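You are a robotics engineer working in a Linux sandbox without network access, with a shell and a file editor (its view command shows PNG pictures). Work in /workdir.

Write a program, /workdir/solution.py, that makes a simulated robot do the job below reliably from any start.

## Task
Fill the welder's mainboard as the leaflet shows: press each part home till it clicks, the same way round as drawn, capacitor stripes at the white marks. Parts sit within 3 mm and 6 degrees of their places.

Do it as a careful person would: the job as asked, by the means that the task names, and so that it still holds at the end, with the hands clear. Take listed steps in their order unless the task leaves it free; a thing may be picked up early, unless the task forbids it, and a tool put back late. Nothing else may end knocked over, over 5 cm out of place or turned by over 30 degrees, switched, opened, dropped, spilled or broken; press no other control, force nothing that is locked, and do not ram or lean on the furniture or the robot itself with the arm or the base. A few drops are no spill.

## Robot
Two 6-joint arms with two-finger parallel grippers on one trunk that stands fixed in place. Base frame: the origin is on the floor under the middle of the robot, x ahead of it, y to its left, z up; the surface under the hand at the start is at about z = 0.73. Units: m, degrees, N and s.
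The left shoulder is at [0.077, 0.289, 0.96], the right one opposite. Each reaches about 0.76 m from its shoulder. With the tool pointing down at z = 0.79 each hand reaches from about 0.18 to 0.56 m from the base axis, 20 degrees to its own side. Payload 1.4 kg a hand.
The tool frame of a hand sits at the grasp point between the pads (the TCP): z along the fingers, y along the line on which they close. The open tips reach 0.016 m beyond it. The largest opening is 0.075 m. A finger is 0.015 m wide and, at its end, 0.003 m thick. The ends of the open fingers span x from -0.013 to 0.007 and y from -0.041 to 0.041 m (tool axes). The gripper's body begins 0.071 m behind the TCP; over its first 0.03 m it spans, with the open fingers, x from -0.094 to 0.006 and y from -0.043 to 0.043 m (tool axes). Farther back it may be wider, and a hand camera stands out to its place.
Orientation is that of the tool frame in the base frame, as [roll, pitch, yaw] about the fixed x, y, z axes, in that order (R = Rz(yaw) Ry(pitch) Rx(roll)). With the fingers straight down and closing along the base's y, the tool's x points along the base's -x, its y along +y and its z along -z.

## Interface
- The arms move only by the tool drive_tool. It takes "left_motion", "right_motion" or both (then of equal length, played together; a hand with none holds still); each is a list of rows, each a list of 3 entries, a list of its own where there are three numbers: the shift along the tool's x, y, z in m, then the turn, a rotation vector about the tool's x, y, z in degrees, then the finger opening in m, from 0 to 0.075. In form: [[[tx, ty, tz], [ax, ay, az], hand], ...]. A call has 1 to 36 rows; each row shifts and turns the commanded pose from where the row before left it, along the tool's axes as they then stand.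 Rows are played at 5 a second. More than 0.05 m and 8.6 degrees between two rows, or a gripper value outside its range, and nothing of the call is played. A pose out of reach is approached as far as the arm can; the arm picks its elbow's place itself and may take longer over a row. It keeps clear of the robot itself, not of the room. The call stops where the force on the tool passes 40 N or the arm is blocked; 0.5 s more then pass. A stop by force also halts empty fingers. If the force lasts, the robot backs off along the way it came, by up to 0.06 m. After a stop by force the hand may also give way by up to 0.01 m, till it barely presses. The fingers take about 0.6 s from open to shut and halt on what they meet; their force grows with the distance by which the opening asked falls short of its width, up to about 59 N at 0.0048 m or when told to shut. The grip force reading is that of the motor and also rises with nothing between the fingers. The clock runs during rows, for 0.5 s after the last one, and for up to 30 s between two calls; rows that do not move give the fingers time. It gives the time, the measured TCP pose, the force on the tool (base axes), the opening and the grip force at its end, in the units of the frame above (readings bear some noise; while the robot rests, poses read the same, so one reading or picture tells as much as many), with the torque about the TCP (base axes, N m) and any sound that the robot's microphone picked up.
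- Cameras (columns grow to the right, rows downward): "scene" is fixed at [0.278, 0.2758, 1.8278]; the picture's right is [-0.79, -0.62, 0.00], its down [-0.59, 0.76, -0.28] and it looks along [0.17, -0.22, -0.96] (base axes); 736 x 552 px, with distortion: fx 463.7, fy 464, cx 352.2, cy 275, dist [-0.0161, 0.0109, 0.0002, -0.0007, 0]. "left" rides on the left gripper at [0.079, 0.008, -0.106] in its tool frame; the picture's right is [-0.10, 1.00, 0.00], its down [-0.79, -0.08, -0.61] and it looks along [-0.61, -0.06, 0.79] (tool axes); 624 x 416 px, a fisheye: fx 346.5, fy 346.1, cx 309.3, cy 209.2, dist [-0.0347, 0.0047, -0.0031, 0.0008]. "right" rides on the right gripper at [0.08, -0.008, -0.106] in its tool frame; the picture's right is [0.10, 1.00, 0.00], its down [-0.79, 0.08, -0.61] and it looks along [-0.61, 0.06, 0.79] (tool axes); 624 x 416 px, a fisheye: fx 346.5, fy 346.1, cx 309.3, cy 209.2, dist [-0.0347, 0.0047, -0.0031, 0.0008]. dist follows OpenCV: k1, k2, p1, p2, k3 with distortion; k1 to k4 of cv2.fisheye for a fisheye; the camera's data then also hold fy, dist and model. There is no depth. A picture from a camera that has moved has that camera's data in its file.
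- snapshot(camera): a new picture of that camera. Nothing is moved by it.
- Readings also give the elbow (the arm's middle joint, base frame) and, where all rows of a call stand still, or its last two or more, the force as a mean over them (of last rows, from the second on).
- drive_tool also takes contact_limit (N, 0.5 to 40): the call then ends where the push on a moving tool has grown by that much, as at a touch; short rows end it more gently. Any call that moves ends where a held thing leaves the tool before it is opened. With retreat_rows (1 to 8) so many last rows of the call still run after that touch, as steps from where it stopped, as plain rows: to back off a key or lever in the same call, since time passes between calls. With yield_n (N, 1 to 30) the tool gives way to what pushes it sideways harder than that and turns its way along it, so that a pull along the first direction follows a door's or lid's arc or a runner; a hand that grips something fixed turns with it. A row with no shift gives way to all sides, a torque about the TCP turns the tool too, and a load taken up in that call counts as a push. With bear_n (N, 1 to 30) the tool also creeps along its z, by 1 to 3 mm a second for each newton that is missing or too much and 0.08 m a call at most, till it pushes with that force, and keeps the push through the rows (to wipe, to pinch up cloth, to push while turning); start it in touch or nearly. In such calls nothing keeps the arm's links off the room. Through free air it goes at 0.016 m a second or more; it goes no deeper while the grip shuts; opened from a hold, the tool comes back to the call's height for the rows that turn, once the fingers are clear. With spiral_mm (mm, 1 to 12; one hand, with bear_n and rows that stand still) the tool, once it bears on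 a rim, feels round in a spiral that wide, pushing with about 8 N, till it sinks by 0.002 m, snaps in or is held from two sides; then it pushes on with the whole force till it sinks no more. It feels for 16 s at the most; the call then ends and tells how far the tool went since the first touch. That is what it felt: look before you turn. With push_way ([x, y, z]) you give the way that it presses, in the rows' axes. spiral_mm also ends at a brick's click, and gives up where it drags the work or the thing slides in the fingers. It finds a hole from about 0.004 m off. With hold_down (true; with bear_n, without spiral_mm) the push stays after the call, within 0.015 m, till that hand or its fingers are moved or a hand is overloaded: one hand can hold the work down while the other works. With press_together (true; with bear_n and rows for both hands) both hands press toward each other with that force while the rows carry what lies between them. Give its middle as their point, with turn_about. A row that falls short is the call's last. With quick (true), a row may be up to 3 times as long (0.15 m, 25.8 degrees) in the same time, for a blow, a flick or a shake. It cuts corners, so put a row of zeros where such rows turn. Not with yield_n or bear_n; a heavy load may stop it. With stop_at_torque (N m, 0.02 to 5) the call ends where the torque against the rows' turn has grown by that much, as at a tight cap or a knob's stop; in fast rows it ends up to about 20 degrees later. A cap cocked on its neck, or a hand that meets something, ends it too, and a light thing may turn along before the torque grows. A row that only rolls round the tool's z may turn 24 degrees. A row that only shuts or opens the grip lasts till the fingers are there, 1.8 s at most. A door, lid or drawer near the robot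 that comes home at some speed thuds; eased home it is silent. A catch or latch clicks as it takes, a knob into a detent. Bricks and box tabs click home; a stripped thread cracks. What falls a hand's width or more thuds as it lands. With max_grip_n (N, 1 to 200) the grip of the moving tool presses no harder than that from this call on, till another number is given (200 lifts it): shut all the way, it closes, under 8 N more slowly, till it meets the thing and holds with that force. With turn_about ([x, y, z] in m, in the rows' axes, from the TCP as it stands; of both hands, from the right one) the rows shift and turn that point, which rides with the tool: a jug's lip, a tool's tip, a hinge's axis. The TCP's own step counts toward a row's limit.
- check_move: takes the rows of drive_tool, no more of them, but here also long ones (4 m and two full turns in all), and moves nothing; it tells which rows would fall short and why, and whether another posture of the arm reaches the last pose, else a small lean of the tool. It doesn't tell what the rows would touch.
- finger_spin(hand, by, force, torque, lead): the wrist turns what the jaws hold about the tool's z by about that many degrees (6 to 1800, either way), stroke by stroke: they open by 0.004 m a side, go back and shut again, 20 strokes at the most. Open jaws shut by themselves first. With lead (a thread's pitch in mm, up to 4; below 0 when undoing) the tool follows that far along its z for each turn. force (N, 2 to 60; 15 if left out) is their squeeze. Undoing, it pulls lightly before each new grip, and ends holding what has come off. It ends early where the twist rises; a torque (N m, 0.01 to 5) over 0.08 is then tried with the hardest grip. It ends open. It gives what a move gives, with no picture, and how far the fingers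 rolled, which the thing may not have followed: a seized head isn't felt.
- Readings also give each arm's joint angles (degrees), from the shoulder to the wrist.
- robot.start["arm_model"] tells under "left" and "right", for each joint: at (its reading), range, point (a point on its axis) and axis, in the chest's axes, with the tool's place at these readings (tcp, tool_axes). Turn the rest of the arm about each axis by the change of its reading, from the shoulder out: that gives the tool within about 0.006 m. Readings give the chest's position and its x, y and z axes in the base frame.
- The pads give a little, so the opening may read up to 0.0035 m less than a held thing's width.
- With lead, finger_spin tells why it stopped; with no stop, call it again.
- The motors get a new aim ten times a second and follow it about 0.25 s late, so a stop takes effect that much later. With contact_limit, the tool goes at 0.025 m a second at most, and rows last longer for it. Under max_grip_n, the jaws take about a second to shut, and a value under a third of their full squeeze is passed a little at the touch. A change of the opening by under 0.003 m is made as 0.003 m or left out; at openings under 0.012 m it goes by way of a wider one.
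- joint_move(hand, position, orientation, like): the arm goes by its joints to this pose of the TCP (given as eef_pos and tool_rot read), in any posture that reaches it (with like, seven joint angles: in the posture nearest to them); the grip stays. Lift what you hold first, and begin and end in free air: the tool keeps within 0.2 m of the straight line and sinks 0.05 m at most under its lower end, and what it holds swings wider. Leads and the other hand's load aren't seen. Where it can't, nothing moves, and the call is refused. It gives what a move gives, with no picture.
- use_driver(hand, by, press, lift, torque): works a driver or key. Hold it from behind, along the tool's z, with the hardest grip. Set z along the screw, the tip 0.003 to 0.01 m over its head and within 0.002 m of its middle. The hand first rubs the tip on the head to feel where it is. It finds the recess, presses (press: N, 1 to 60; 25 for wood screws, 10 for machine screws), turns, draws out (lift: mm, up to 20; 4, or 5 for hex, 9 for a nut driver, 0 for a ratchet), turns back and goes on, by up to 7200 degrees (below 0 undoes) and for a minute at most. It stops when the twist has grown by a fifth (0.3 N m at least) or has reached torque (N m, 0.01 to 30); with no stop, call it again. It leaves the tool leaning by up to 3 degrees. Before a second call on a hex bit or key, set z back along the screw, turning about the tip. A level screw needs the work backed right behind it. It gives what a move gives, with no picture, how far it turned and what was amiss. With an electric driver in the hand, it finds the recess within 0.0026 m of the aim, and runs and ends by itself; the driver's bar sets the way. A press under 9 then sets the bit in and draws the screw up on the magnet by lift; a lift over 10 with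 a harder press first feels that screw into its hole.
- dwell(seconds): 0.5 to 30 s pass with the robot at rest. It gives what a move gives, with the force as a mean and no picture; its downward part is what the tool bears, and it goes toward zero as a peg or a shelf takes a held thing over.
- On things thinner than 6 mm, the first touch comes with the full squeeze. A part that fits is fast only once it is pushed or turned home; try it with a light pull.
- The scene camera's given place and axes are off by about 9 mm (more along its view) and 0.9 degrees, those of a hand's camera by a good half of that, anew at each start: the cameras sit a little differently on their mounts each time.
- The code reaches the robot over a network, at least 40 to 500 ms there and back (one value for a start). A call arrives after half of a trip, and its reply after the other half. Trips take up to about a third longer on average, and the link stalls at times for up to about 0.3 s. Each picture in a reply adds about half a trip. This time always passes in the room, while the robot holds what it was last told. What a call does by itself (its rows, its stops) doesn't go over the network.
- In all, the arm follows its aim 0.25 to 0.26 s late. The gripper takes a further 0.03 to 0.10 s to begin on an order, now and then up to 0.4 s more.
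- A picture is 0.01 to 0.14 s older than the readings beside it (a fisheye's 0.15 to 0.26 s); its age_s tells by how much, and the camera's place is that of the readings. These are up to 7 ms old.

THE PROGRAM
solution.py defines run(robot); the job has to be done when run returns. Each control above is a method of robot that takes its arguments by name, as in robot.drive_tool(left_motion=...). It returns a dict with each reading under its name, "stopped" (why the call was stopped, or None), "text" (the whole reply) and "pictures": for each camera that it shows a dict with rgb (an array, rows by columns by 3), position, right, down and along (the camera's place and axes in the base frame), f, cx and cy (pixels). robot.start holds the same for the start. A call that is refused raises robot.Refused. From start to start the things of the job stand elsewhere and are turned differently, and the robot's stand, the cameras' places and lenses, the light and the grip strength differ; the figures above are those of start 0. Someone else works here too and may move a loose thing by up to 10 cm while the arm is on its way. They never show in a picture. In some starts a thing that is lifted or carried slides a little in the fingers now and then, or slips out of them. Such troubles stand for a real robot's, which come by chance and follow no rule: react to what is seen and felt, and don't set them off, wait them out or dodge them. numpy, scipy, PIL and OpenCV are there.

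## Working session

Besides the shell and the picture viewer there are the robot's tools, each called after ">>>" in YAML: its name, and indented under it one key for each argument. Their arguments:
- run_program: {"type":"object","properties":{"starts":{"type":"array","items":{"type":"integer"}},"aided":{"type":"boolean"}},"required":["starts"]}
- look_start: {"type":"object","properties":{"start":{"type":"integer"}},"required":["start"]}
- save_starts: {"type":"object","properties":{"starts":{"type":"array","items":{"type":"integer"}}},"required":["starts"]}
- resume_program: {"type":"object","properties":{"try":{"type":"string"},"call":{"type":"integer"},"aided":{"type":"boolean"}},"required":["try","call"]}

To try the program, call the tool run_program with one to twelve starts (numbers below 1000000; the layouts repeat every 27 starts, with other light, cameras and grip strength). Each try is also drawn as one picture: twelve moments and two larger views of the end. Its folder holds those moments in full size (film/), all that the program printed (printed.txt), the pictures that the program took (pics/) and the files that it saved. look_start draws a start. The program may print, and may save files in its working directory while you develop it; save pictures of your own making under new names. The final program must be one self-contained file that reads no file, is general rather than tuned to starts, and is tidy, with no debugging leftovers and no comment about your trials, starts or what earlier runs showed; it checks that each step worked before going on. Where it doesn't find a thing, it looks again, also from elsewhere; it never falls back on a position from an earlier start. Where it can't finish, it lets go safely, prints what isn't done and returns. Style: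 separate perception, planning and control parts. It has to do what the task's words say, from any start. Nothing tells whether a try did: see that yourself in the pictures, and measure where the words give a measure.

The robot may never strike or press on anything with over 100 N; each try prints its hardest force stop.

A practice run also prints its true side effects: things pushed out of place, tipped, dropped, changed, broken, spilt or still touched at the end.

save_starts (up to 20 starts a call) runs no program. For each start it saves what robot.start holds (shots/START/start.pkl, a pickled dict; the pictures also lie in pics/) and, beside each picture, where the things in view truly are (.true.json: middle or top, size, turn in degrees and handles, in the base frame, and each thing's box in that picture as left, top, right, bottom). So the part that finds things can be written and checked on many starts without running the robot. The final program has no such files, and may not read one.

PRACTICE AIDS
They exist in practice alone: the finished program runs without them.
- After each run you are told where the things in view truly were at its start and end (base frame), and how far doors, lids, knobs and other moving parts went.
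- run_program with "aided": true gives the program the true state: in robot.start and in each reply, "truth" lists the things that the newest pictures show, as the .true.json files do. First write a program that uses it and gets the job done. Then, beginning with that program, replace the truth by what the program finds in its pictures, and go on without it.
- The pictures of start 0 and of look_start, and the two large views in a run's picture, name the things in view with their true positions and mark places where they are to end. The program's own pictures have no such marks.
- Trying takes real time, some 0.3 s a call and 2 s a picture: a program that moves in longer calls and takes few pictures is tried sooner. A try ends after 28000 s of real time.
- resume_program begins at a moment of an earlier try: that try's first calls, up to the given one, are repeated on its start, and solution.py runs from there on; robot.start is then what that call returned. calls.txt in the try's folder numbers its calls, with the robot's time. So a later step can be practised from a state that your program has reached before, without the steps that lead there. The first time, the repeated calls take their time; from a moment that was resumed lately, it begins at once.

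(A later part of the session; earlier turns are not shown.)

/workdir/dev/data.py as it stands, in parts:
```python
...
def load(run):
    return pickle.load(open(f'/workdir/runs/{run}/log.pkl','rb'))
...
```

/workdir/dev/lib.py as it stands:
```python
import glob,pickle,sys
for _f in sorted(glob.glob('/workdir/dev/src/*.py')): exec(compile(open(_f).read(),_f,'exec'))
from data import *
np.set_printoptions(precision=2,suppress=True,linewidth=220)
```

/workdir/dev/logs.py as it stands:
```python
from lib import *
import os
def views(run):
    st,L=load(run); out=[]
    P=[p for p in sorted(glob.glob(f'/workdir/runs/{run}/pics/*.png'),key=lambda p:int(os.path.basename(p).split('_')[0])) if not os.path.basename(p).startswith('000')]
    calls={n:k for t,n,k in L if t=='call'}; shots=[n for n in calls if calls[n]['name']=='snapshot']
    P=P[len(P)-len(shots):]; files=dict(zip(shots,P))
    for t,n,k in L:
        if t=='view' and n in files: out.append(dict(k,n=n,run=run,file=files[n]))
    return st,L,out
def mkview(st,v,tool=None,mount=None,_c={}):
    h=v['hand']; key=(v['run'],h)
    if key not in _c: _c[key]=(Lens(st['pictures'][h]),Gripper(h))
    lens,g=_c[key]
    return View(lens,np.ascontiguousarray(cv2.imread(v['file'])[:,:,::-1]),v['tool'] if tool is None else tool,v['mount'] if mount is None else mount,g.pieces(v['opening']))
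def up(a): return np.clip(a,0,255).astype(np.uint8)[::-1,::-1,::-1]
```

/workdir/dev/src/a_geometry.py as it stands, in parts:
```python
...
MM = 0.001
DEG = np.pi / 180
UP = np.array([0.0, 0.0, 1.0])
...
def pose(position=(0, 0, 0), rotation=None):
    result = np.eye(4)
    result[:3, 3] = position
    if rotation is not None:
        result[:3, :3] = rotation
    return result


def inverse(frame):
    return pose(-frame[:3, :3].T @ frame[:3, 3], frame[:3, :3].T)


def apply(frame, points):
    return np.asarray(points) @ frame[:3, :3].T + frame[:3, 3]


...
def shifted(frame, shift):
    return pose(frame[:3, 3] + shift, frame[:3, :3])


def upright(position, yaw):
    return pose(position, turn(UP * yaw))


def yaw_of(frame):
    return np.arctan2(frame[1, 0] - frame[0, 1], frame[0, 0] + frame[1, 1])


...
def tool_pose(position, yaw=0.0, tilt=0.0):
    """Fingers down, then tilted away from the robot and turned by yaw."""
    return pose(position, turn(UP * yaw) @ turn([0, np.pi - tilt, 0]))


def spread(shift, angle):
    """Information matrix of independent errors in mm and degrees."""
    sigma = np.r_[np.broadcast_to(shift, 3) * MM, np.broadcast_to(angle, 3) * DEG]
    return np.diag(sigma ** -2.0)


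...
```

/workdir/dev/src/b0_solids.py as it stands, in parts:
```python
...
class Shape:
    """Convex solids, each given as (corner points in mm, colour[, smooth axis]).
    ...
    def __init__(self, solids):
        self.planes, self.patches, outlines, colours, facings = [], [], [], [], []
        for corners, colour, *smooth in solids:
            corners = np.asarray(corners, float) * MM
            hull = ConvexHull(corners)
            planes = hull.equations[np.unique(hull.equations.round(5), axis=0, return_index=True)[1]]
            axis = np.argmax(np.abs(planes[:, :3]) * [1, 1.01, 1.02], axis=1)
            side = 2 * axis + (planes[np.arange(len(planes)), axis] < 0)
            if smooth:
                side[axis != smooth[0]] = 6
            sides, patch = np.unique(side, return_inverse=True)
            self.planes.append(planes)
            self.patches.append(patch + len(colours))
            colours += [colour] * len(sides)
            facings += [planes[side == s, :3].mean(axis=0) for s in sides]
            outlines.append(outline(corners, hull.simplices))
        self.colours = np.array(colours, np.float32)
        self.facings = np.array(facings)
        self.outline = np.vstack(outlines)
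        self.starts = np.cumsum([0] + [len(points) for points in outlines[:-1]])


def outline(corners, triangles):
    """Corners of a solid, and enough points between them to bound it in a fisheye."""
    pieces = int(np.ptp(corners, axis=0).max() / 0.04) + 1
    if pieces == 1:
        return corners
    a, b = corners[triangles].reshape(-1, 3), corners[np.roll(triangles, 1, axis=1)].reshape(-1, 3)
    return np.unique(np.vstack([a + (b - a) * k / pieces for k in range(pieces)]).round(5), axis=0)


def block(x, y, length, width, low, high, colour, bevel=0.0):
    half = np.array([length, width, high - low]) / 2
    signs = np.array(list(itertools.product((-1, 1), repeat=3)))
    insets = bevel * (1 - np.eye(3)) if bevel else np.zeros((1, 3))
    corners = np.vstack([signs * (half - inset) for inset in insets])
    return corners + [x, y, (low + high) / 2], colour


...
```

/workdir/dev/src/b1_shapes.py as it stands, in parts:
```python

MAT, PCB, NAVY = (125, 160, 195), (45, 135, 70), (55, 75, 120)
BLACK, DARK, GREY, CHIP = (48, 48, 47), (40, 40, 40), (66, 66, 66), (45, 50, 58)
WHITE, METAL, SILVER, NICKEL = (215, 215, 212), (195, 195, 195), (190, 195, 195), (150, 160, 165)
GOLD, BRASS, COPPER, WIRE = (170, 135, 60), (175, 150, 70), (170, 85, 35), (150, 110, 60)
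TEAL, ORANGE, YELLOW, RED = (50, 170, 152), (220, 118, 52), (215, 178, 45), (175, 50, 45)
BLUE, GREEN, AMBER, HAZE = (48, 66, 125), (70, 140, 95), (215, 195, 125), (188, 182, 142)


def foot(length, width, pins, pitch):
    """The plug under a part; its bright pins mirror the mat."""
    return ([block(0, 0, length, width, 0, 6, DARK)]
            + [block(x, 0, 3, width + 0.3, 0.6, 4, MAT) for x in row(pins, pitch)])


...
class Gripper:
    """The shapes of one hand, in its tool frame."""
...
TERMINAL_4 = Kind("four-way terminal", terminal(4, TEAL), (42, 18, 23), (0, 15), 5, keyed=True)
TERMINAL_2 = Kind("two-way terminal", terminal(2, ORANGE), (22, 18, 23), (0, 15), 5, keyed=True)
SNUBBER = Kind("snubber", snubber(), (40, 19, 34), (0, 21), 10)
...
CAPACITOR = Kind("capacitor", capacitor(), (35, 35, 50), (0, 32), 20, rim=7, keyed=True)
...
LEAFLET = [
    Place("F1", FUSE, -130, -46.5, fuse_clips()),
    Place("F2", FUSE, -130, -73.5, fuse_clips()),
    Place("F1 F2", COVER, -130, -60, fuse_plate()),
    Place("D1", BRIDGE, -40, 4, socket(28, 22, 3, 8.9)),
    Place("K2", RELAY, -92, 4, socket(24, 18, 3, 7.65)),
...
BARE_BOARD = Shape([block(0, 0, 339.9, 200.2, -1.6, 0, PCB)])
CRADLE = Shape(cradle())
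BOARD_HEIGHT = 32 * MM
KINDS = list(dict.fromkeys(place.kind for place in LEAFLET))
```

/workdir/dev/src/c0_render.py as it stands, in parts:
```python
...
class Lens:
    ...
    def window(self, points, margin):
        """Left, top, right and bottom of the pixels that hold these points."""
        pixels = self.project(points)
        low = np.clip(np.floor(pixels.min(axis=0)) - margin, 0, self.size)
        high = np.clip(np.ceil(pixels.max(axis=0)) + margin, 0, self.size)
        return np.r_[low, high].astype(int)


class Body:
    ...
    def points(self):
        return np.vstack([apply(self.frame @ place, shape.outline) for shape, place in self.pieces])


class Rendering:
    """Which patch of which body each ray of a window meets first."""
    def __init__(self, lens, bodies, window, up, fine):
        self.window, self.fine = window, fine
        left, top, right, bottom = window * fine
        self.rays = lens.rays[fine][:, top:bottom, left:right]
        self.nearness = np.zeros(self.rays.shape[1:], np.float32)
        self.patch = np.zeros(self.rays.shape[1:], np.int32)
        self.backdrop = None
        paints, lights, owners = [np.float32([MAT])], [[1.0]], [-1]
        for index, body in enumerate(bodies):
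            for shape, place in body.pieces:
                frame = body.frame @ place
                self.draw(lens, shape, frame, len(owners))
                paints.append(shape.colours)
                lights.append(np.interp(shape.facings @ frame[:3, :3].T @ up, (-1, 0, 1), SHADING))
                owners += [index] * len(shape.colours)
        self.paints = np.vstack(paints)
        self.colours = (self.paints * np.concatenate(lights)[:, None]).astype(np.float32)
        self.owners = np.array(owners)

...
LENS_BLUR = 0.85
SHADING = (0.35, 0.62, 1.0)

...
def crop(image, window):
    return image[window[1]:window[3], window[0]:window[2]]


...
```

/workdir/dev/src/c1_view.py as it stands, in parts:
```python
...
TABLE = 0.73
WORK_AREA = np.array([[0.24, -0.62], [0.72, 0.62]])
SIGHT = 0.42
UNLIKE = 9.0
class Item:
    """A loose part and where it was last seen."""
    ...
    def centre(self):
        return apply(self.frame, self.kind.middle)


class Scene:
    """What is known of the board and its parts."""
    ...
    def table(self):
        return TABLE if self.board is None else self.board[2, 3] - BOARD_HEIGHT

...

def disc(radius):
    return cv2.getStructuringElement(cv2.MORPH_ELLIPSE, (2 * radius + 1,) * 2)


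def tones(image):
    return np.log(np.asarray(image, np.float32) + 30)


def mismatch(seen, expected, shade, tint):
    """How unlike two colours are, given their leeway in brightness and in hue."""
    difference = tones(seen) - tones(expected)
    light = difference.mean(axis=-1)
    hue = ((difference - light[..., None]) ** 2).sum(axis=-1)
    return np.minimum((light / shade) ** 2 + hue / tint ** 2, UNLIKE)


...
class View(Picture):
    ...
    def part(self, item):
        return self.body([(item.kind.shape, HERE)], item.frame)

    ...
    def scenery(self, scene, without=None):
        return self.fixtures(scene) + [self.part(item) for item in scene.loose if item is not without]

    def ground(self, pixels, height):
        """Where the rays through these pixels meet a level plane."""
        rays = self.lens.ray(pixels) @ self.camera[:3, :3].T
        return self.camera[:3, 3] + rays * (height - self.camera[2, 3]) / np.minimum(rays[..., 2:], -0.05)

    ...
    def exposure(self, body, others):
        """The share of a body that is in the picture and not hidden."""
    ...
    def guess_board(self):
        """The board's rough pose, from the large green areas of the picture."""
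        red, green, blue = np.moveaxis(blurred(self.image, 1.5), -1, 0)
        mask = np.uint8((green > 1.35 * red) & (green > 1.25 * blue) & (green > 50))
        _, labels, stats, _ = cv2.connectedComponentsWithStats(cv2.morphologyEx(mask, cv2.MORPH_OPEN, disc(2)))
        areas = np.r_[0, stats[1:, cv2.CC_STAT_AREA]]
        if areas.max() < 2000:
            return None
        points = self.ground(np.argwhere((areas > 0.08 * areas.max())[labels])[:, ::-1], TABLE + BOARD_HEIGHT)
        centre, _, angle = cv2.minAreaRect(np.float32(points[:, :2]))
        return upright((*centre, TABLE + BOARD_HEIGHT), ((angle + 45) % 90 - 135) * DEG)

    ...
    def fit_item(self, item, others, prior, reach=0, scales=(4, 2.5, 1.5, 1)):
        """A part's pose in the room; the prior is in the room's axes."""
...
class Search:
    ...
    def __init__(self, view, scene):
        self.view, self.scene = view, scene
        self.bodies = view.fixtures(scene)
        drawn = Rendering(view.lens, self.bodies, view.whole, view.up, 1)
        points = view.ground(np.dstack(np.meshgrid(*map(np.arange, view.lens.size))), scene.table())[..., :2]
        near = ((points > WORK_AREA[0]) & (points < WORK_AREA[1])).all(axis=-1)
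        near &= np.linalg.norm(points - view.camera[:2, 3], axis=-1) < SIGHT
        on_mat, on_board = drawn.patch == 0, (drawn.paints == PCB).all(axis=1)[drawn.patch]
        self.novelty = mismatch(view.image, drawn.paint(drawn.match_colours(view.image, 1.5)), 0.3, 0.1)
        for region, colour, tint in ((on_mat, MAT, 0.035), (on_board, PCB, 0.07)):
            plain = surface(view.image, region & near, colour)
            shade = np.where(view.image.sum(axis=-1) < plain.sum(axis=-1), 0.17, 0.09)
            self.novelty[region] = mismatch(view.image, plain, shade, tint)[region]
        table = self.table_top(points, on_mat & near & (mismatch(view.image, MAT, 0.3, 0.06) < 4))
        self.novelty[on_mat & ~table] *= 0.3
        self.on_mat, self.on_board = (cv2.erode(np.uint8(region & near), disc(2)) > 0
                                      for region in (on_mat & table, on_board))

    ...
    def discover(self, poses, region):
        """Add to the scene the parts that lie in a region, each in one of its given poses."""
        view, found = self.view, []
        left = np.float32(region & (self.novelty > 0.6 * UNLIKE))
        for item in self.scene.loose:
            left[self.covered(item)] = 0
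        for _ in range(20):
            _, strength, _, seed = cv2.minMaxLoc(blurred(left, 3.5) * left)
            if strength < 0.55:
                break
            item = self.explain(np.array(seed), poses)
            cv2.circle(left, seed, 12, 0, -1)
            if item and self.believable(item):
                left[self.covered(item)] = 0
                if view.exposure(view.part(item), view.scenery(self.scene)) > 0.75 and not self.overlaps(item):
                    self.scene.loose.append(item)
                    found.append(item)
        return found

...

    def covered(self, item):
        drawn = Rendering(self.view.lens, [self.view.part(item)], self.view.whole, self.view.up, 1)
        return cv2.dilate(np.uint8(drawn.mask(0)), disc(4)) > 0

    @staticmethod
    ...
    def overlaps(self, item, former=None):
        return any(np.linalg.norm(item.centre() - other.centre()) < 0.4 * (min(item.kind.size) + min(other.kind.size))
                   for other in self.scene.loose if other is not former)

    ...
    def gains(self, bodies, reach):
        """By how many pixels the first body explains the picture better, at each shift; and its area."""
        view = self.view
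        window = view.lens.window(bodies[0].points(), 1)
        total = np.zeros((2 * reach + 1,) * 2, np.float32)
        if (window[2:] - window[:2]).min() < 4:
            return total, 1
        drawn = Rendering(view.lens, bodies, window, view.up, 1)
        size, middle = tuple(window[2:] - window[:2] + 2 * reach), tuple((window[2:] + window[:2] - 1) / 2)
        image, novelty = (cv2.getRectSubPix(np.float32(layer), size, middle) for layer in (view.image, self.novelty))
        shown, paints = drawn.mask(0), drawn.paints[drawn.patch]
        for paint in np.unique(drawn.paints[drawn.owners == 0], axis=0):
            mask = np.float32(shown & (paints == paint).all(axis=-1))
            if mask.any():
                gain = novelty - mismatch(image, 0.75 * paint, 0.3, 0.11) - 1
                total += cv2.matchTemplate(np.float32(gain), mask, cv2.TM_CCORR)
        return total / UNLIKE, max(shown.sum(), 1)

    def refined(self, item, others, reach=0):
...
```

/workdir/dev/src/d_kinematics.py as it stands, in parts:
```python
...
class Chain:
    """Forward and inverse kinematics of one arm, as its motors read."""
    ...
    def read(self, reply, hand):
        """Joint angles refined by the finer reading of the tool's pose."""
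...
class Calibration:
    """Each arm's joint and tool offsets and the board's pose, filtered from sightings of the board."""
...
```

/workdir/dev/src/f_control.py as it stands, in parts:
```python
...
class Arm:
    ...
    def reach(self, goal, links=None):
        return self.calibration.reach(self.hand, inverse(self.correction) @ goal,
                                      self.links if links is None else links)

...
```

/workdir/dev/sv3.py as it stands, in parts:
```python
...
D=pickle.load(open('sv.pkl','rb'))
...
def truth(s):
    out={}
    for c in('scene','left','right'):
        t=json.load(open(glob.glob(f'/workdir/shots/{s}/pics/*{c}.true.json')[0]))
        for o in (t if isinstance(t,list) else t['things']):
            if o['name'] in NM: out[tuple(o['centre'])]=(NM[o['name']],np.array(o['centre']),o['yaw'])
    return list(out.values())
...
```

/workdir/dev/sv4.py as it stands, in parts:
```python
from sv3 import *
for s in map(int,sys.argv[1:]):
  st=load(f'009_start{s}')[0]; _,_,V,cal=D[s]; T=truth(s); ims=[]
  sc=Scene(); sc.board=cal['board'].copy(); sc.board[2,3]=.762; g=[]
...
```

View /tmp/a.png

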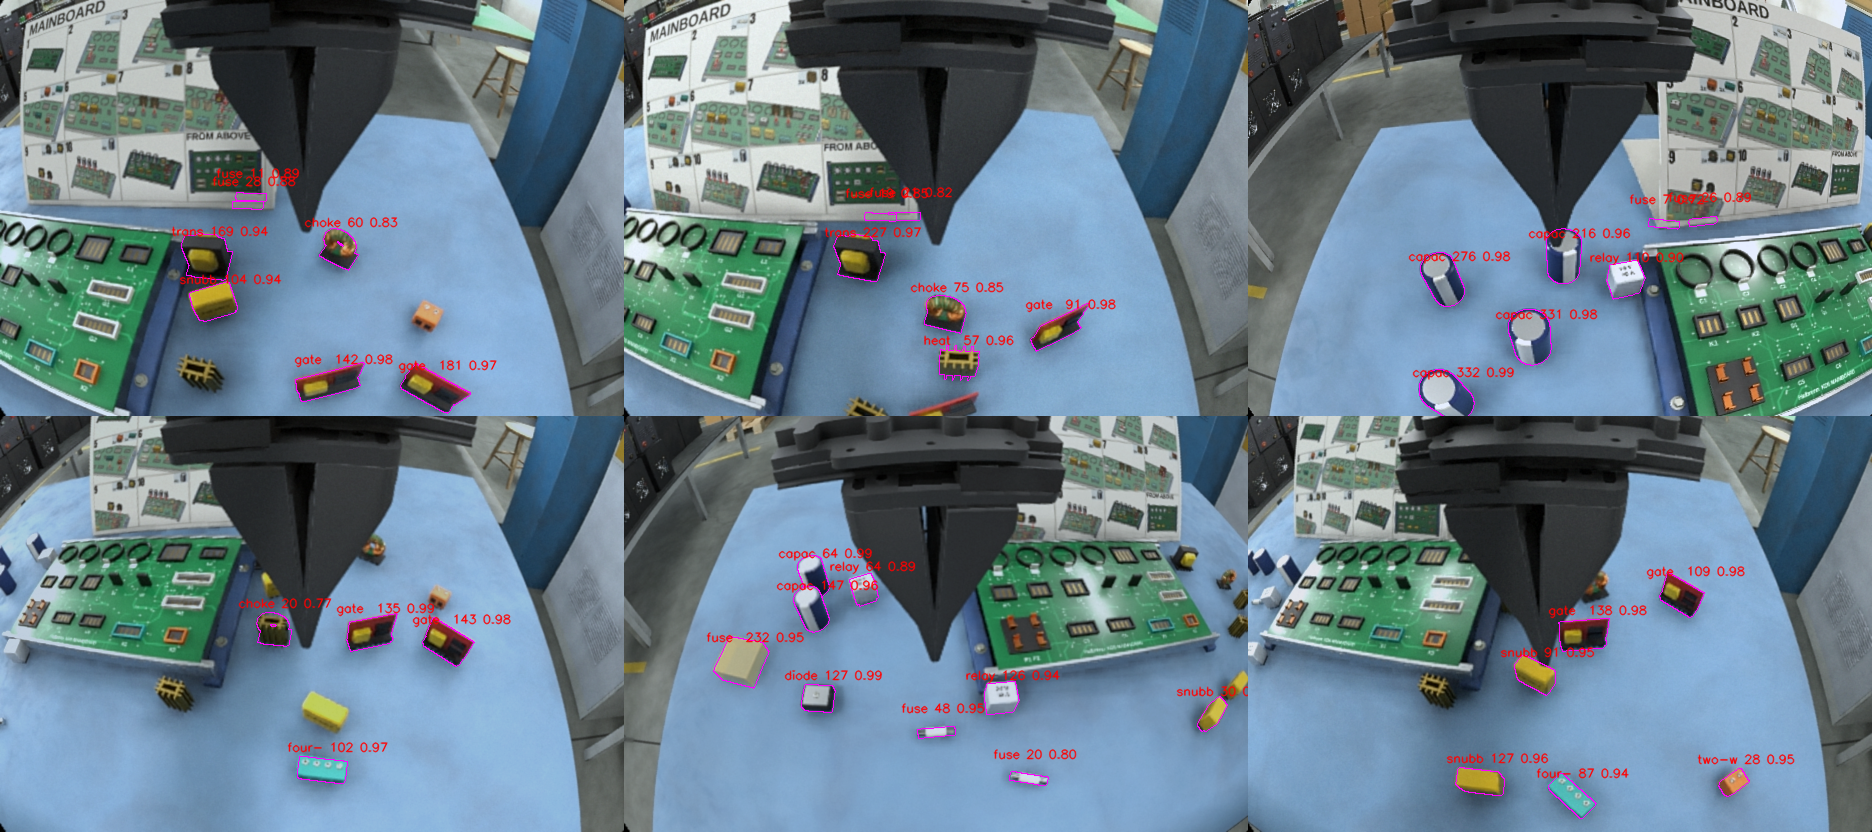

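```bash
cd /workdir/dev; export OMP_NUM_THREADS=1; cat > sv6.py <<'E'
from sv3 import *
import collections
R=collections.defaultdict(list); names={v:k for k,v in globals().items() if isinstance(v,tuple) and len(v)==3 and k.isupper()}
for s in range(6):
    st=load(f'009_start{s}')[0]; _,_,V,cal=D[s]; T=truth(s); lay=pickle.load(open(f'lay{s}.pkl','rb'))
    items=[Item(KINDS[k],f) for k,f in lay[:-1] if KINDS[k] in(SNUBBER,TERMINAL_2,TERMINAL_4)]+[Item(k,upright((c[0],c[1],.73),y*DEG)) for k,c,y in T if k is not SNUBBER]
    sc=Scene(); sc.board=lay[-1]; sc.loose=items
    for k,v in enumerate(V):
        if k%6<2: continue
        w=mkview(st,v,sc.board@inverse(v['seen'])@v['mount'])
        for it in items:
            if np.linalg.norm(it.centre()-w.camera[:3,3])>.4 or w.exposure(w.part(it),w.scenery(sc,it))<.95: continue
            f=w.fit_item(it,w.scenery(sc,it),spread((8,8,2.5),(1,1,20)),16,(3,2,1.3,1))
            if f.likeness<.8: R[it.kind.name,'fail',''].append((0,0,0)); continue
            b=w.part(Item(it.kind,f.frame)); win=w.lens.window(b.points(),3); r=Rendering(w.lens,[b],win,w.up,1); im=crop(w.image,win)
            light=(r.colours[:,0]/r.paints[:,0])[r.patch]; P=r.paints[r.patch]
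            for p in np.unique(it.kind.shape.colours,axis=0):
                for nm,m in(('top',light>.85),('side',light<=.85)):
                    m=cv2.erode(np.uint8(m&(P==p).all(-1)&(r.patch>0)),np.ones((2,2),np.uint8))>0
                    if m.sum()>12: R[it.kind.name,names.get(tuple(int(x) for x in p)),nm].append(np.median(im[m],0))
for k in sorted(R):
    a=np.array(R[k]); t=tones(a); l=t.mean(1); print(*k,len(a),np.median(a,0).round(),'light sd',l.std().round(2),'hue sd',np.sqrt(((t-l[:,None])-np.median(t-l[:,None],0))**2).sum(1).mean().round(2))
E
python3 sv6.py
```

```text
capacitor BLUE side 40 [33. 48. 83.] light sd 0.12 hue sd 0.04
capacitor BLUE top 40 [ 62.  75. 112.] light sd 0.15 hue sd 0.11
capacitor SILVER top 40 [195. 201. 204.] light sd 0.11 hue sd 0.02
capacitor WHITE side 39 [150. 163. 172.] light sd 0.08 hue sd 0.02
capacitor WHITE top 40 [231. 237. 241.] light sd 0.06 hue sd 0.03
choke DARK side 1 [32. 36. 41.] light sd 0.0 hue sd 0.0
choke DARK top 9 [38. 39. 38.] light sd 0.07 hue sd 0.02
choke GREEN side 7 [43. 75. 52.] light sd 0.1 hue sd 0.06
choke GREEN top 3 [66. 67. 52.] light sd 0.1 hue sd 0.06
choke WIRE side 9 [102.  80.  47.] light sd 0.08 hue sd 0.05
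choke WIRE top 9 [118. 111.  78.] light sd 0.06 hue sd 0.06
diode bridge DARK side 14 [31. 39. 46.] light sd 0.1 hue sd 0.03
diode bridge DARK top 14 [67. 73. 77.] light sd 0.07 hue sd 0.04
diode bridge NICKEL top 13 [174. 178. 176.] light sd 0.03 hue sd 0.02
diode bridge SILVER top 14 [194. 201. 203.] light sd 0.1 hue sd 0.02
four-way terminal CHIP side 7 [23. 58. 65.] light sd 0.18 hue sd 0.05
four-way terminal SILVER top 12 [147. 186. 180.] light sd 0.05 hue sd 0.03
four-way terminal TEAL side 11 [31. 95. 99.] light sd 0.14 hue sd 0.03
four-way terminal TEAL top 12 [ 73. 176. 172.] light sd 0.06 hue sd 0.05
fuse NICKEL side 13 [104. 133. 168.] light sd 0.05 hue sd 0.03
fuse WHITE side 13 [105. 133. 165.] light sd 0.14 hue sd 0.04
fuse fail  9 [0. 0. 0.] light sd 0.0 hue sd 0.0
fuse cover AMBER side 10 [125. 139. 126.] light sd 0.07 hue sd 0.09
fuse cover AMBER top 10 [193. 185. 146.] light sd 0.04 hue sd 0.03
fuse cover HAZE top 10 [184. 178. 140.] light sd 0.03 hue sd 0.02
gate card CHIP side 27 [24. 27. 31.] light sd 0.14 hue sd 0.04
gate card CHIP top 25 [49. 31. 32.] light sd 0.12 hue sd 0.11
gate card DARK side 22 [25. 29. 36.] light sd 0.08 hue sd 0.04
gate card DARK top 27 [33. 33. 32.] light sd 0.17 hue sd 0.04
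gate card RED side 27 [95. 37. 30.] light sd 0.12 hue sd 0.1
gate card RED top 25 [165.  95. 106.] light sd 0.1 hue sd 0.11
gate card YELLOW side 27 [109. 104.  42.] light sd 0.13 hue sd 0.12
gate card YELLOW top 27 [160. 137.  35.] light sd 0.12 hue sd 0.1
heat sink BRASS side 17 [44. 43. 25.] light sd 0.15 hue sd 0.06
heat sink BRASS top 17 [167. 146.  87.] light sd 0.14 hue sd 0.03
heat sink fail  1 [0. 0. 0.] light sd 0.0 hue sd 0.0
relay WHITE side 19 [127. 145. 160.] light sd 0.08 hue sd 0.03
relay WHITE top 19 [235. 242. 254.] light sd 0.07 hue sd 0.01
snubber DARK side 1 [55. 52. 27.] light sd 0.0 hue sd 0.0
snubber YELLOW side 14 [104.  92.  34.] light sd 0.11 hue sd 0.08
snubber YELLOW top 14 [209. 178.  49.] light sd 0.13 hue sd 0.11
transformer DARK side 1 [17. 21. 28.] light sd 0.0 hue sd 0.0
transformer DARK top 5 [21. 21. 17.] light sd 0.09 hue sd 0.05
transformer GREY side 5 [23. 26. 25.] light sd 0.11 hue sd 0.06
transformer GREY top 5 [60. 62. 63.] light sd 0.07 hue sd 0.01
transformer YELLOW side 5 [97. 85. 29.] light sd 0.11 hue sd 0.13
transformer YELLOW top 5 [147. 133.  37.] light sd 0.12 hue sd 0.1
two-way terminal CHIP side 4 [53. 36. 35.] light sd 0.1 hue sd 0.05
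two-way terminal ORANGE side 11 [145.  85.  48.] light sd 0.1 hue sd 0.07
two-way terminal ORANGE top 11 [230. 145.  79.] light sd 0.08 hue sd 0.14
two-way terminal SILVER top 11 [200. 168. 149.] light sd 0.08 hue sd 0.05
```

```bash
cd /workdir/dev; export OMP_NUM_THREADS=1; python3 - <<'E'
s=open('src/b0_solids.py').read()
s=s.replace("self.planes, self.patches, outlines, colours, facings = [], [], [], [], []","self.planes, self.patches, self.hulls, colours, facings, axes = [], [], [], [], [], []")
s=s.replace('''            colours += [colour] * len(sides)
            facings += [planes[side == s, :3].mean(axis=0) for s in sides]
            outlines.append(outline(corners, hull.simplices))
        self.colours = np.array(colours, np.float32)
        self.facings = np.array(facings)
        self.outline = np.vstack(outlines)
        self.starts = np.cumsum([0] + [len(points) for points in outlines[:-1]])


def outline(corners, triangles):
    """Corners of a solid, and enough points between them to bound it in a fisheye."""
    pieces = int(np.ptp(corners, axis=0).max() / 0.04) + 1
    if pieces == 1:
        return corners
    a, b = corners[triangles].reshape(-1, 3), corners[np.roll(triangles, 1, axis=1)].reshape(-1, 3)
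    return np.unique(np.vstack([a + (b - a) * k / pieces for k in range(pieces)]).round(5), axis=0)
''','''            self.hulls.append(corners[hull.simplices])
            colours += [FIN_SHADE if colour == BRASS and s != 4 else colour for s in sides]
            facings += [planes[side == s, :3].mean(axis=0) for s in sides]
            axes += [np.eye(3)[smooth[0]] if s == 6 else np.zeros(3) for s in sides]
        self.colours = np.array(colours, np.float32)
        self.facings, self.axes = np.array(facings), np.array(axes)
        outlines = [edge_points(triangles, 40 * MM) for triangles in self.hulls]
        self.outline = np.vstack(outlines)
        self.starts = np.cumsum([0] + [len(points) for points in outlines[:-1]])

    def normals(self, eye):
        """The way each patch faces; a round one faces the eye."""
        across = eye - self.axes * (self.axes @ eye)[:, None]
        across /= np.linalg.norm(across, axis=1, keepdims=True) + 1e-9
        return np.where(self.axes.any(axis=1, keepdims=True), across, self.facings)

    def skin(self, spacing):
        return np.vstack([edge_points(triangles, spacing) for triangles in self.hulls])


def edge_points(triangles, spacing):
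    """Points along the edges of triangles, no farther apart than the spacing."""
    a, b = triangles.reshape(-1, 3), np.roll(triangles, 1, axis=1).reshape(-1, 3)
    counts = np.ceil(np.linalg.norm(b - a, axis=1) / spacing).astype(int)
    edge = np.repeat(np.arange(len(a)), counts + 1)
    share = np.concatenate([np.linspace(0, 1, count + 1) for count in counts])
    return np.unique((a[edge] + (b - a)[edge] * share[:, None]).round(6), axis=0)
''')
open('src/b0_solids.py','w').write(s)
s=open('src/b1_shapes.py').read()
a=s.index('MAT, PCB'); b=s.index('def foot')
s=s[:a]+'''MAT, PCB, NAVY = (125, 160, 195), (45, 135, 70), (55, 75, 120)
BLACK, DARK, GREY, CHIP = (48, 48, 47), (42, 44, 46), (64, 65, 66), (45, 50, 56)
WHITE, METAL, SILVER, NICKEL = (230, 236, 240), (195, 195, 195), (195, 201, 204), (150, 158, 162)
GOLD, BRASS, FIN_SHADE, COPPER = (170, 135, 60), (168, 147, 85), (82, 76, 42), (170, 85, 35)
TEAL, ORANGE, YELLOW, RED = (68, 175, 168), (230, 138, 72), (203, 175, 48), (172, 62, 52)
BLUE, GREEN, WIRE = (60, 82, 133), (75, 125, 82), (155, 125, 76)
AMBER, HAZE = (205, 198, 155), (185, 179, 141)


'''+s[b:]
open('src/b1_shapes.py','w').write(s)
s=open('src/c0_render.py').read()
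s=s.replace("lights.append(np.interp(shape.facings @ frame[:3, :3].T @ up, (-1, 0, 1), SHADING))","lights.append(shape.normals(inverse(frame)[:3, 3]) @ frame[:3, :3].T @ up)")
s=s.replace("        self.colours = (self.paints * np.concatenate(lights)[:, None]).astype(np.float32)\n","        shading = np.stack([np.interp(np.concatenate(lights), (-1, 0, 1), channel) for channel in SHADING], axis=1)\n        self.colours = np.float32(self.paints * shading)\n")
s=s.replace("SHADING = (0.35, 0.62, 1.0)","# Red, green and blue light on faces that look down, sideways and up.\nSHADING = ((0.3, 0.54, 1.0), (0.34, 0.58, 1.0), (0.4, 0.63, 1.0))")
open('src/c0_render.py','w').write(s)
s=open('src/c1_view.py').read()
s=s.replace('''        shown, paints = drawn.mask(0), drawn.paints[drawn.patch]
        for paint in np.unique(drawn.paints[drawn.owners == 0], axis=0):
            mask = np.float32(shown & (paints == paint).all(axis=-1))
            if mask.any():
                gain = novelty - mismatch(image, 0.75 * paint, 0.3, 0.11) - 1
                total += cv2.matchTemplate(np.float32(gain), mask, cv2.TM_CCORR)
        return total / UNLIKE, max(shown.sum(), 1)
''','''        shown = drawn.mask(0)
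        levels = np.round(drawn.colours[:, 0] / drawn.paints[:, 0] * 3)
        classes = np.unique(np.c_[drawn.paints, levels], axis=0, return_inverse=True)[1].ravel()[drawn.patch]
        for index in np.unique(classes[shown]):
            mask = shown & (classes == index)
            colour = drawn.colours[drawn.patch[mask]].mean(axis=0)
            gain = novelty - mismatch(image, colour, 0.27, 0.075 + 0.3 * tones(colour).std()) - 1
            total += cv2.matchTemplate(np.float32(gain), np.float32(mask), cv2.TM_CCORR)
        return total / UNLIKE, max(shown.sum(), 1)
''')
s=s.replace('''        areas = np.r_[0, stats[1:, cv2.CC_STAT_AREA]]
''','''        areas = np.r_[0, stats[1:, cv2.CC_STAT_AREA]] * in_work_area(self.ground(middles, TABLE + BOARD_HEIGHT))
''').replace("_, labels, stats, _ = cv2.connected","_, labels, stats, middles = cv2.connected")
s=s.replace('''        near = ((points > WORK_AREA[0]) & (points < WORK_AREA[1])).all(axis=-1)
        near &= np.linalg.norm(points - view.camera[:2, 3], axis=-1) < SIGHT
''','''        near = in_work_area(points) & (np.linalg.norm(points - view.camera[:2, 3], axis=-1) < SIGHT)
''')
s=s.replace('''def disc(radius):''','''def in_work_area(points):
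    return ((points[..., :2] > WORK_AREA[0]) & (points[..., :2] < WORK_AREA[1])).all(axis=-1)


def disc(radius):''')
s=s.replace('''    def covered(self, item):
        drawn = Rendering(self.view.lens, [self.view.part(item)], self.view.whole, self.view.up, 1)
        return cv2.dilate(np.uint8(drawn.mask(0)), disc(4)) > 0
''','''    def covered(self, item, margin=4):
        drawn = Rendering(self.view.lens, [self.view.part(item)], self.view.whole, self.view.up, 1)
        return cv2.dilate(np.uint8(drawn.mask(0)), disc(margin)) > 0

    def stands_out(self, item):
        """Whether a part is in full view, and more than a piece of some larger thing."""
        view = self.view
        around = self.covered(item, 9) & ~self.covered(item)
        for other in self.scene.loose:
            around &= ~self.covered(other)
        return (around.any() and (self.novelty[around] > 0.6 * UNLIKE).mean() < 0.4
                and view.exposure(view.part(item), view.scenery(self.scene)) > 0.75 and not self.overlaps(item))
''')
s=s.replace("if view.exposure(view.part(item), view.scenery(self.scene)) > 0.75 and not self.overlaps(item):\n                    self","if self.stands_out(item):\n                    self")
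s=s.replace("        self.novelty[on_mat & ~table] *= 0.3\n","")
open('src/c1_view.py','w').write(s)
E
(python3 sv4.py 0 1 2 > /tmp/o1 &  python3 sv4.py 3 4 5 > /tmp/o2; wait); cat /tmp/o1 /tmp/o2
```

```text
0 2 3.3 s conf 0 gone [] [('capaci', 0.97, 0.8), ('capaci', 0.99, 0.79), ('capaci', 0.99, 0.82), ('capaci', 0.98, 0.77)]
0 3 2.3 s conf 3 gone [] [('diode ', 0.99, 0.7), ('relay', 0.92, 0.81), ('fuse', 0.79, 0.67), ('fuse', 0.91, 0.65)]
0 4 1.4 s conf 4 gone [] [('relay', 0.96, 0.8), ('fuse c', 0.93, 0.81)]
0 5 0.5 s conf 4 gone [] []
0 8 3.0 s conf 0 gone [] [('transf', 0.97, 0.64), ('gate c', 0.98, 0.61), ('choke', 0.89, 0.51), ('four-w', 0.97, 0.68)]
0 9 2.2 s conf 3 gone [] [('snubbe', 0.96, 0.61), ('heat s', 0.97, 0.5), ('heat s', 0.9, 0.49)]
0 10 1.7 s conf 3 gone [] [('snubbe', 0.97, 0.71), ('two-wa', 0.96, 0.56), ('gate c', 0.97, 0.5)]
0 11 0.4 s conf 3 gone [] []
  guess [0. 3. 0.] [ 13.  -4. -11.] [-0. -5.  0.] [0. 0. 0.]
  missing {}
1 2 4.3 s conf 0 gone [] [('fuse c', 0.91, 0.81), ('relay', 0.94, 0.81), ('capaci', 0.97, 0.75), ('capaci', 0.98, 0.7), ('capaci', 0.98, 0.68), ('capaci', 0.99, 0.69), ('fuse', 0.93, 0.74), ('fuse', 0.92, 0.71)]
1 3 1.2 s conf 8 gone [] [('relay', 0.93, 0.76)]
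1 4 0.9 s conf 3 gone [] [('diode ', 0.98, 0.71)]
1 5 0.4 s conf 3 gone [] []
1 8 3.6 s conf 0 gone [] [('transf', 0.94, 0.49), ('choke', 0.86, 0.56), ('gate c', 0.98, 0.65), ('gate c', 0.97, 0.67), ('heat s', 0.94, 0.51)]
1 9 1.5 s conf 3 gone [] [('snubbe', 0.95, 0.6)]
1 10 2.2 s conf 2 gone [] [('heat s', 0.97, 0.54), ('snubbe', 0.96, 0.74), ('four-w', 0.94, 0.72), ('two-wa', 0.95, 0.67)]
1 11 0.4 s conf 2 gone [] []
  guess [ 1.  3. -0.] [ 2. -3. -4.] [ 1. -6. -0.] [0. 1. 0.]
  missing {}
2 2 5.4 s conf 0 gone [] [('capaci', 0.99, 0.81), ('capaci', 0.98, 0.78), ('capaci', 0.96, 0.76), ('capaci', 0.98, 0.81), ('relay', 0.9, 0.75)]
2 3 0.9 s conf 4 gone [] [('relay', 0.86, 0.81)]
2 4 2.1 s conf 3 gone [] [('fuse c', 0.96, 0.85), ('diode ', 0.98, 0.75), ('fuse', 0.89, 0.73), ('fuse', 0.86, 0.67)]
2 5 0.5 s conf 4 gone [] []
2 8 5.9 s conf 0 gone [] [('snubbe', 0.94, 0.73), ('choke', 0.84, 0.57), ('transf', 0.94, 0.54), ('gate c', 0.97, 0.64), ('heat s', 0.98, 0.5), ('two-wa', 0.94, 0.48), ('gate c', 0.98, 0.63)]
2 9 1.3 s conf 5 gone [] []
2 10 2.7 s conf 3 gone [] [('heat s', 0.97, 0.54), ('snubbe', 0.95, 0.53), ('four-w', 0.97, 0.69)]
2 11 1.1 s conf 4 gone [] []
  guess [1. 3. 0.] [ 1.  1. -1.] [  1. -47.   0.] [  1. -11.   0.]
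  missing {}
3 2 4.5 s conf 0 gone [] [('relay', 0.95, 0.8), ('fuse c', 0.96, 0.8), ('capaci', 0.99, 0.75), ('capaci', 0.99, 0.75), ('capaci', 0.98, 0.71), ('relay', 0.94, 0.8), ('capaci', 0.99, 0.74), ('fuse', 0.85, 0.72)]
3 3 0.6 s conf 7 gone [] []
3 4 1.3 s conf 2 gone [] [('diode ', 0.99, 0.73), ('fuse', 0.9, 0.76)]
3 5 0.4 s conf 4 gone [] []
3 8 3.4 s conf 0 gone [] [('gate c', 0.98, 0.64), ('transf', 0.96, 0.61), ('gate c', 0.96, 0.62), ('choke', 0.86, 0.54)]
3 9 3.0 s conf 2 gone [] [('two-wa', 0.95, 0.69), ('heat s', 0.97, 0.5), ('heat s', 0.94, 0.45), ('snubbe', 0.94, 0.63)]
3 10 1.5 s conf 4 gone [] [('snubbe', 0.98, 0.7), ('four-w', 0.96, 0.7)]
3 11 0.5 s conf 5 gone [] []
  guess [0. 3. 0.] [ 1. -1. -2.] [ 1. -6. -0.] [0. 0. 0.]
  missing {}
4 2 4.0 s conf 0 gone [] [('fuse c', 0.95, 0.86), ('capaci', 0.96, 0.79), ('relay', 0.91, 0.82), ('capaci', 0.99, 0.74), ('capaci', 0.94, 0.69)]
4 3 1.8 s conf 4 gone [] [('capaci', 0.99, 0.76), ('relay', 0.93, 0.81)]
4 4 1.9 s conf 1 gone [] [('diode ', 0.99, 0.67), ('snubbe', 0.94, 0.65), ('fuse', 0.81, 0.65), ('fuse', 0.96, 0.64)]
4 5 0.4 s conf 3 gone [] []
4 8 4.3 s conf 0 gone [] [('choke', 0.86, 0.56), ('transf', 0.97, 0.64), ('heat s', 0.97, 0.47), ('gate c', 0.98, 0.55)]
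4 9 2.6 s conf 3 gone [] [('gate c', 0.96, 0.61), ('heat s', 0.96, 0.5)]
4 10 2.0 s conf 4 gone [] [('snubbe', 0.96, 0.7), ('four-w', 0.97, 0.74), ('two-wa', 0.95, 0.59)]
4 11 0.4 s conf 3 gone [] []
  guess [1. 3. 0.] [ 0.  0. -0.] [ 1. -6. -0.] [1. 0. 1.]
  missing {}
5 2 3.6 s conf 0 gone [] [('diode ', 0.98, 0.74), ('relay', 0.94, 0.81), ('capaci', 0.99, 0.79), ('capaci', 0.99, 0.77), ('capaci', 0.97, 0.75), ('capaci', 0.99, 0.77)]
5 3 1.1 s conf 6 gone [] [('relay', 0.93, 0.82)]
5 4 1.7 s conf 3 gone [] [('fuse c', 0.96, 0.82), ('fuse', 0.93, 0.79), ('fuse', 0.94, 0.72)]
5 5 0.5 s conf 5 gone [] []
5 8 3.8 s conf 0 gone [] [('heat s', 0.96, 0.52), ('gate c', 0.98, 0.6), ('choke', 0.86, 0.53), ('transf', 0.95, 0.65), ('heat s', 0.95, 0.53), ('gate c', 0.97, 0.62)]
5 9 1.5 s conf 4 gone [] [('four-w', 0.93, 0.77), ('snubbe', 0.96, 0.55)]
5 10 1.3 s conf 3 gone [] [('snubbe', 0.97, 0.7), ('two-wa', 0.96, 0.71)]
5 11 0.5 s conf 4 gone [] []
  guess [ 0.  3. -0.] [ 13.  -6. -12.] [  1. -20.  -0.] [ 4.  1. 10.]
  missing {}
```

```bash
cd /workdir/dev; export OMP_NUM_THREADS=1
cat > src/e_planning.py <<'E'


# ---------------------------------------------------------------- Planning

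SIDES = {"left": 1, "right": -1}
WIDEST = 0.075
CARRY_HEIGHT = 68 * MM
LOOK_HEIGHT = 55 * MM


def bounds(frame, points):
    """The box round some points: its pose, half its size, and its edges' radius."""
    return frame @ pose((points.min(axis=0) + points.max(axis=0)) / 2), np.ptp(points, axis=0) / 2, 0.0


def part_box(kind, frame):
    return frame @ pose(kind.middle), kind.size / 2, kind.size[0] / 2 if kind is CAPACITOR else 0.0


class Obstacles:
    """Boxes round everything that stands on the table."""

    def __init__(self, scene, without=()):
        board = scene.board
        self.boxes = [bounds(board, triangles.reshape(-1, 3)) for triangles in BARE_BOARD.hulls + CRADLE.hulls]
        self.boxes += [bounds(board @ place.frame, place.shape.outline) for place in LEAFLET if place not in without]
        self.boxes += [part_box(place.kind, board @ place.seat) for place in scene.filled if place not in without]
        self.boxes += [part_box(item.kind, item.frame) for item in scene.loose if item not in without]

    def clearance(self, points):
        least, middle = 0.05, points.mean(axis=0)
        radius = np.linalg.norm(points - middle, axis=1).max()
        for frame, half, rounding in self.boxes:
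            if np.linalg.norm(frame[:3, 3] - middle) < radius + np.linalg.norm(half) + least:
                beyond = np.abs(apply(inverse(frame), points)) - half + [rounding, rounding, 0]
                across = np.linalg.norm(np.maximum(beyond[:, :2], 0), axis=1) + np.minimum(beyond[:, :2].max(axis=1), 0)
                least = min(least, np.maximum(across - rounding, beyond[:, 2]).min())
        return least


class Grasp:
    """A way to hold a part: the tool's pose in the part's frame, and the width between the pads."""

    def __init__(self, kind, heading, tilt):
        self.tilt = tilt
        tool = tool_pose((0, 0, 0), heading, tilt)
        height = kind.tips + 16 * MM * np.cos(tilt) + 6.5 * MM * np.sin(tilt)
        self.tool = shifted(tool, kind.pinch + tool[:3, 2] * (kind.pinch[2] - height) / np.cos(tilt))
        self.width = kind.size[0] if kind is CAPACITOR else np.abs(tool[:3, 1]) @ kind.size


class Plan:
    """How one hand takes one part to where it should go."""

    def __init__(self, hand, item, grasp, goal):
        self.hand, self.item, self.grasp, self.goal = hand, item, grasp, goal
        self.cost, self.pick_gap, self.drop_gap = np.inf, 0.0, 0.0


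class Planner:
    """Chooses grasps that suit both where a part lies and where it goes."""

    def __init__(self, calibration, scene):
        self.calibration, self.scene = calibration, scene
        camera = Shape([block(75, 0, 50, 56, -128, -92, GREY)])
        self.skins = {}
        for hand in SIDES:
            gripper = Gripper(hand)
            self.skins[hand] = ({side: shape.skin(5 * MM) for side, shape in gripper.fingers.items()},
                                np.vstack([gripper.palm.skin(10 * MM), camera.skin(8 * MM)]))

    def hand_points(self, hand, tool, opening):
        fingers, body = self.skins[hand]
        return apply(tool, np.vstack([skin + [0, side * opening / 2, 0] for side, skin in fingers.items()] + [body]))

    def room(self, hand, tool, width, obstacles, widest):
        """The best gap to leave at each pad, and the least clearance that the hand then has."""
        points = self.hand_points(hand, tool, width)
        if points[:, 2].min() < self.scene.table() - MM:
            return 0.0, -1.0
        free = obstacles.clearance(points)
        gap = min(max(free / 2, 2 * MM), widest, (WIDEST - width) / 2)
        return gap, min(gap, obstacles.clearance(self.hand_points(hand, tool, width + 2 * gap)))

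    def posture(self, hand, tool):
        """Joint angles for a tool pose, or None if it is out of reach."""
        offset = tool[:2, 3] - self.calibration.chains[hand].points[0, :2]
        bearing = -np.arctan2(offset[1], offset[0])
        links, miss = self.calibration.reach(hand, tool, np.r_[bearing, np.radians([40, 75, 40, 90]), bearing])
        return links if miss < 0.5 * MM else None

    def strain(self, hand, tool):
        """How awkward a tool pose is for the arm."""
        links = self.posture(hand, tool)
        if links is None:
            return np.inf
        low, high = self.calibration.chains[hand].limits
        margin = np.minimum(links - low, high - links) / DEG
        return ((np.maximum([8, 8, 22, 8, 8, 8] - margin, 0) / [3, 3, 10, 3, 3, 3]) ** 2).sum()

    def rate(self, plan, around_part, around_goal):
        hand, grasp = plan.hand, plan.grasp
        pick, drop = plan.item.frame @ grasp.tool, plan.goal @ grasp.tool
        carry = self.scene.board[2, 3] + CARRY_HEIGHT
        cost = ((grasp.tilt / DEG - 20) / 14) ** 2
        for tool, weight in ((drop, 1), (pick, 0.5), (shifted(drop, UP * (carry - plan.goal[2, 3])), 0.1),
                             (shifted(pick, UP * (carry - plan.item.frame[2, 3])), 0.1)):
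            cost += weight * self.strain(hand, tool)
            if cost == np.inf:
                return
        plan.pick_gap, at_pick = self.room(hand, pick, grasp.width, around_part, 9 * MM)
        plan.drop_gap, at_drop = self.room(hand, drop, grasp.width, around_goal, 4 * MM)
        if min(at_pick, at_drop) > 1.5 * MM:
            plan.cost = cost + (max(6 - at_pick / MM, 0) / 1.3) ** 2 + (max(4 - at_drop / MM, 0) / 0.8) ** 2

    def grasps(self, kind):
        twists = (0, -15, 15, -30, 30, -45, 45) if kind is CAPACITOR else (0,)
        return [Grasp(kind, (90 + twist) * DEG, tilt * DEG) for twist in twists for tilt in range(0, 50, 5)]

    def plan(self, items, place, hands=SIDES):
        """The best plan to bring one of these parts to its place, or None."""
        goal, plans = self.scene.board @ place.seat, []
        around_goal = Obstacles(self.scene, [other for other in LEAFLET if other.label in place.label.split()]
                                + [place] + items)
        for item in items:
            around_part = Obstacles(self.scene, [item])
            for hand in hands:
                if SIDES[hand] * item.frame[1, 3] > -0.1:
                    for grasp in self.grasps(item.kind):
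                        plans.append(Plan(hand, item, grasp, goal))
                        self.rate(plans[-1], around_part, around_goal)
        return min((plan for plan in plans if plan.cost < np.inf), key=lambda plan: plan.cost, default=None)
E
sed -i '/^WIDEST = 0.075/d' src/f_control.py
cat > pl1.py <<'E'
from sv3 import *
import time
for s in range(6):
    st=D[s][0]; lay=pickle.load(open(f'lay{s}.pkl','rb')); sc=Scene(); sc.board=lay[-1]
    sc.loose=[Item(KINDS[k],upright((*f[:2,3],.73),yaw_of(f))) for k,f in lay[:-1]]
    P=Planner(Calibration({h:Chain(st,h) for h in SIDES}),sc); o=[]; t=time.time()
    for pl in LEAFLET:
        items=[i for i in sc.loose if i.kind is pl.kind]; p=P.plan(items,pl)
        if p is None: o.append(f'{pl.label}:NONE{items[0].frame[:2,3]}'); sc.loose.remove(items[0])
        else:
            o.append(f'{pl.label}:t{p.grasp.tilt/DEG:.0f} c{p.cost:.1f} g{p.pick_gap*1e3:.0f}/{p.drop_gap*1e3:.0f} e{P.posture(p.hand,p.goal@p.grasp.tool)[2]/DEG:.0f}'); sc.loose.remove(p.item)
        sc.filled.append(pl)
    print(s,round(time.time()-t),'|'.join(o))
E
python3 pl1.py
```

```text
0 8 F1:t20 c6.2 g8/2 e97|F2:t20 c15.7 g2/2 e105|F1 F2:t20 c3.5 g9/2 e100|D1:t20 c6.2 g9/2 e62|K2:t20 c0.0 g9/4 e73|K1:t30 c3.8 g4/4 e95|X1:t20 c3.5 g9/3 e85|X2:t20 c3.5 g9/3 e97|C5:t25 c0.2 g9/4 e49|C6:t20 c0.0 g9/4 e63|Q1:t25 c0.4 g9/4 e46|Q2:t30 c3.3 g4/4 e72|G1:t20 c0.0 g9/4 e61|G2:t20 c0.0 g9/4 e78|L1:t35 c5.3 g3/4 e72|T1:t30 c0.7 g9/4 e46|C4:t35 c1.2 g9/4 e53|C3:t30 c0.5 g9/4 e54|C2:t25 c0.2 g9/4 e53|C1:t35 c1.3 g8/4 e76
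1 9 F1:t20 c6.2 g9/2 e93|F2:t20 c6.2 g9/2 e101|F1 F2:t20 c3.5 g9/2 e97|D1:t20 c6.3 g9/2 e56|K2:t20 c0.0 g7/4 e67|K1:t35 c1.8 g5/4 e98|X1:t20 c3.5 g9/2 e86|X2:t20 c3.5 g9/2 e99|C5:t25 c0.2 g9/4 e50|C6:t20 c0.0 g9/4 e65|Q1:t35 c3.4 g4/4 e69|Q2:t20 c9.5 g2/4 e54|G1:t20 c0.0 g9/4 e64|G2:t20 c0.0 g9/4 e80|L1:t25 c0.2 g9/4 e53|T1:t30 c3.4 g4/4 e50|C4:t35 c1.4 g7/4 e45|C3:t30 c0.8 g9/4 e45|C2:t30 c0.5 g9/4 e59|C1:t30 c0.6 g9/4 e66
2 10 F1:t20 c6.2 g9/2 e100|F2:t20 c6.2 g9/2 e108|F1 F2:t20 c3.5 g9/2 e104|D1:t20 c6.2 g9/2 e67|K2:t20 c9.5 g2/4 e77|K1:t40 c12.0 g2/4 e111|X1:t20 c3.5 g9/2 e89|X2:t20 c3.5 g9/2 e101|C5:t25 c0.1 g9/4 e55|C6:t25 c0.2 g6/4 e76|Q1:t25 c0.1 g9/4 e54|Q2:t25 c0.5 g5/4 e69|G1:t20 c0.0 g8/4 e68|G2:t20 c0.0 g9/4 e83|L1:t25 c0.5 g9/4 e58|T1:NONE[ 0.6  -0.19]|C4:t30 c0.9 g9/4 e44|C3:t25 c0.4 g9/4 e46|C2:t25 c0.1 g9/4 e59|C1:t20 c0.0 g9/4 e56
3 8 F1:t20 c6.2 g9/2 e95|F2:t20 c6.3 g6/2 e103|F1 F2:t20 c3.5 g7/2 e99|D1:t20 c6.2 g9/2 e59|K2:t20 c0.0 g9/4 e70|K1:t20 c0.0 g9/4 e78|X1:t20 c3.5 g9/2 e82|X2:t20 c3.5 g9/2 e94|C5:t30 c0.5 g9/4 e55|C6:t35 c5.5 g3/4 e83|Q1:t30 c0.5 g8/4 e53|Q2:t25 c0.1 g9/4 e59|G1:t20 c0.0 g9/4 e56|G2:t25 c0.1 g6/4 e83|L1:t35 c1.2 g9/4 e68|T1:t35 c1.1 g9/4 e55|C4:t35 c1.2 g9/4 e49|C3:t30 c0.6 g9/4 e51|C2:t25 c0.3 g9/4 e49|C1:t35 c1.3 g9/4 e78
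4 9 F1:t20 c6.2 g9/2 e97|F2:t20 c6.2 g9/2 e105|F1 F2:t20 c3.5 g9/2 e101|D1:t20 c6.2 g9/2 e62|K2:t20 c0.0 g9/4 e73|K1:t30 c3.5 g4/4 e95|X1:t20 c3.5 g9/2 e84|X2:t20 c3.5 g9/2 e96|C5:t20 c0.0 g9/4 e89|C6:t20 c0.0 g9/4 e63|Q1:t30 c1.1 g5/4 e57|Q2:t20 c2.2 g4/4 e50|G1:t20 c0.0 g9/4 e60|G2:t20 c0.0 g9/4 e77|L1:t25 c0.3 g9/4 e48|T1:t30 c0.8 g9/4 e45|C4:t35 c1.2 g9/4 e53|C3:t30 c0.5 g7/4 e54|C2:t25 c0.3 g9/4 e51|C1:t30 c0.6 g9/4 e72
5 9 F1:t20 c6.2 g9/2 e98|F2:t20 c6.2 g9/2 e106|F1 F2:t20 c3.5 g9/3 e102|D1:t20 c6.2 g9/2 e65|K2:t20 c0.0 g7/4 e75|K1:t20 c0.0 g9/4 e82|X1:t25 c3.7 g6/3 e89|X2:t20 c3.5 g9/3 e95|C5:t30 c0.5 g8/4 e55|C6:t20 c0.0 g9/4 e60|Q1:t30 c0.5 g9/4 e54|Q2:t25 c0.9 g5/4 e59|G1:t20 c0.0 g9/4 e57|G2:t20 c0.0 g9/4 e75|L1:t30 c0.5 g9/4 e58|T1:NONE[ 0.66 -0.23]|C4:t35 c1.1 g9/4 e56|C3:t30 c0.5 g9/4 e57|C2:t25 c0.1 g7/4 e56|C1:t25 c0.3 g9/4 e64
```

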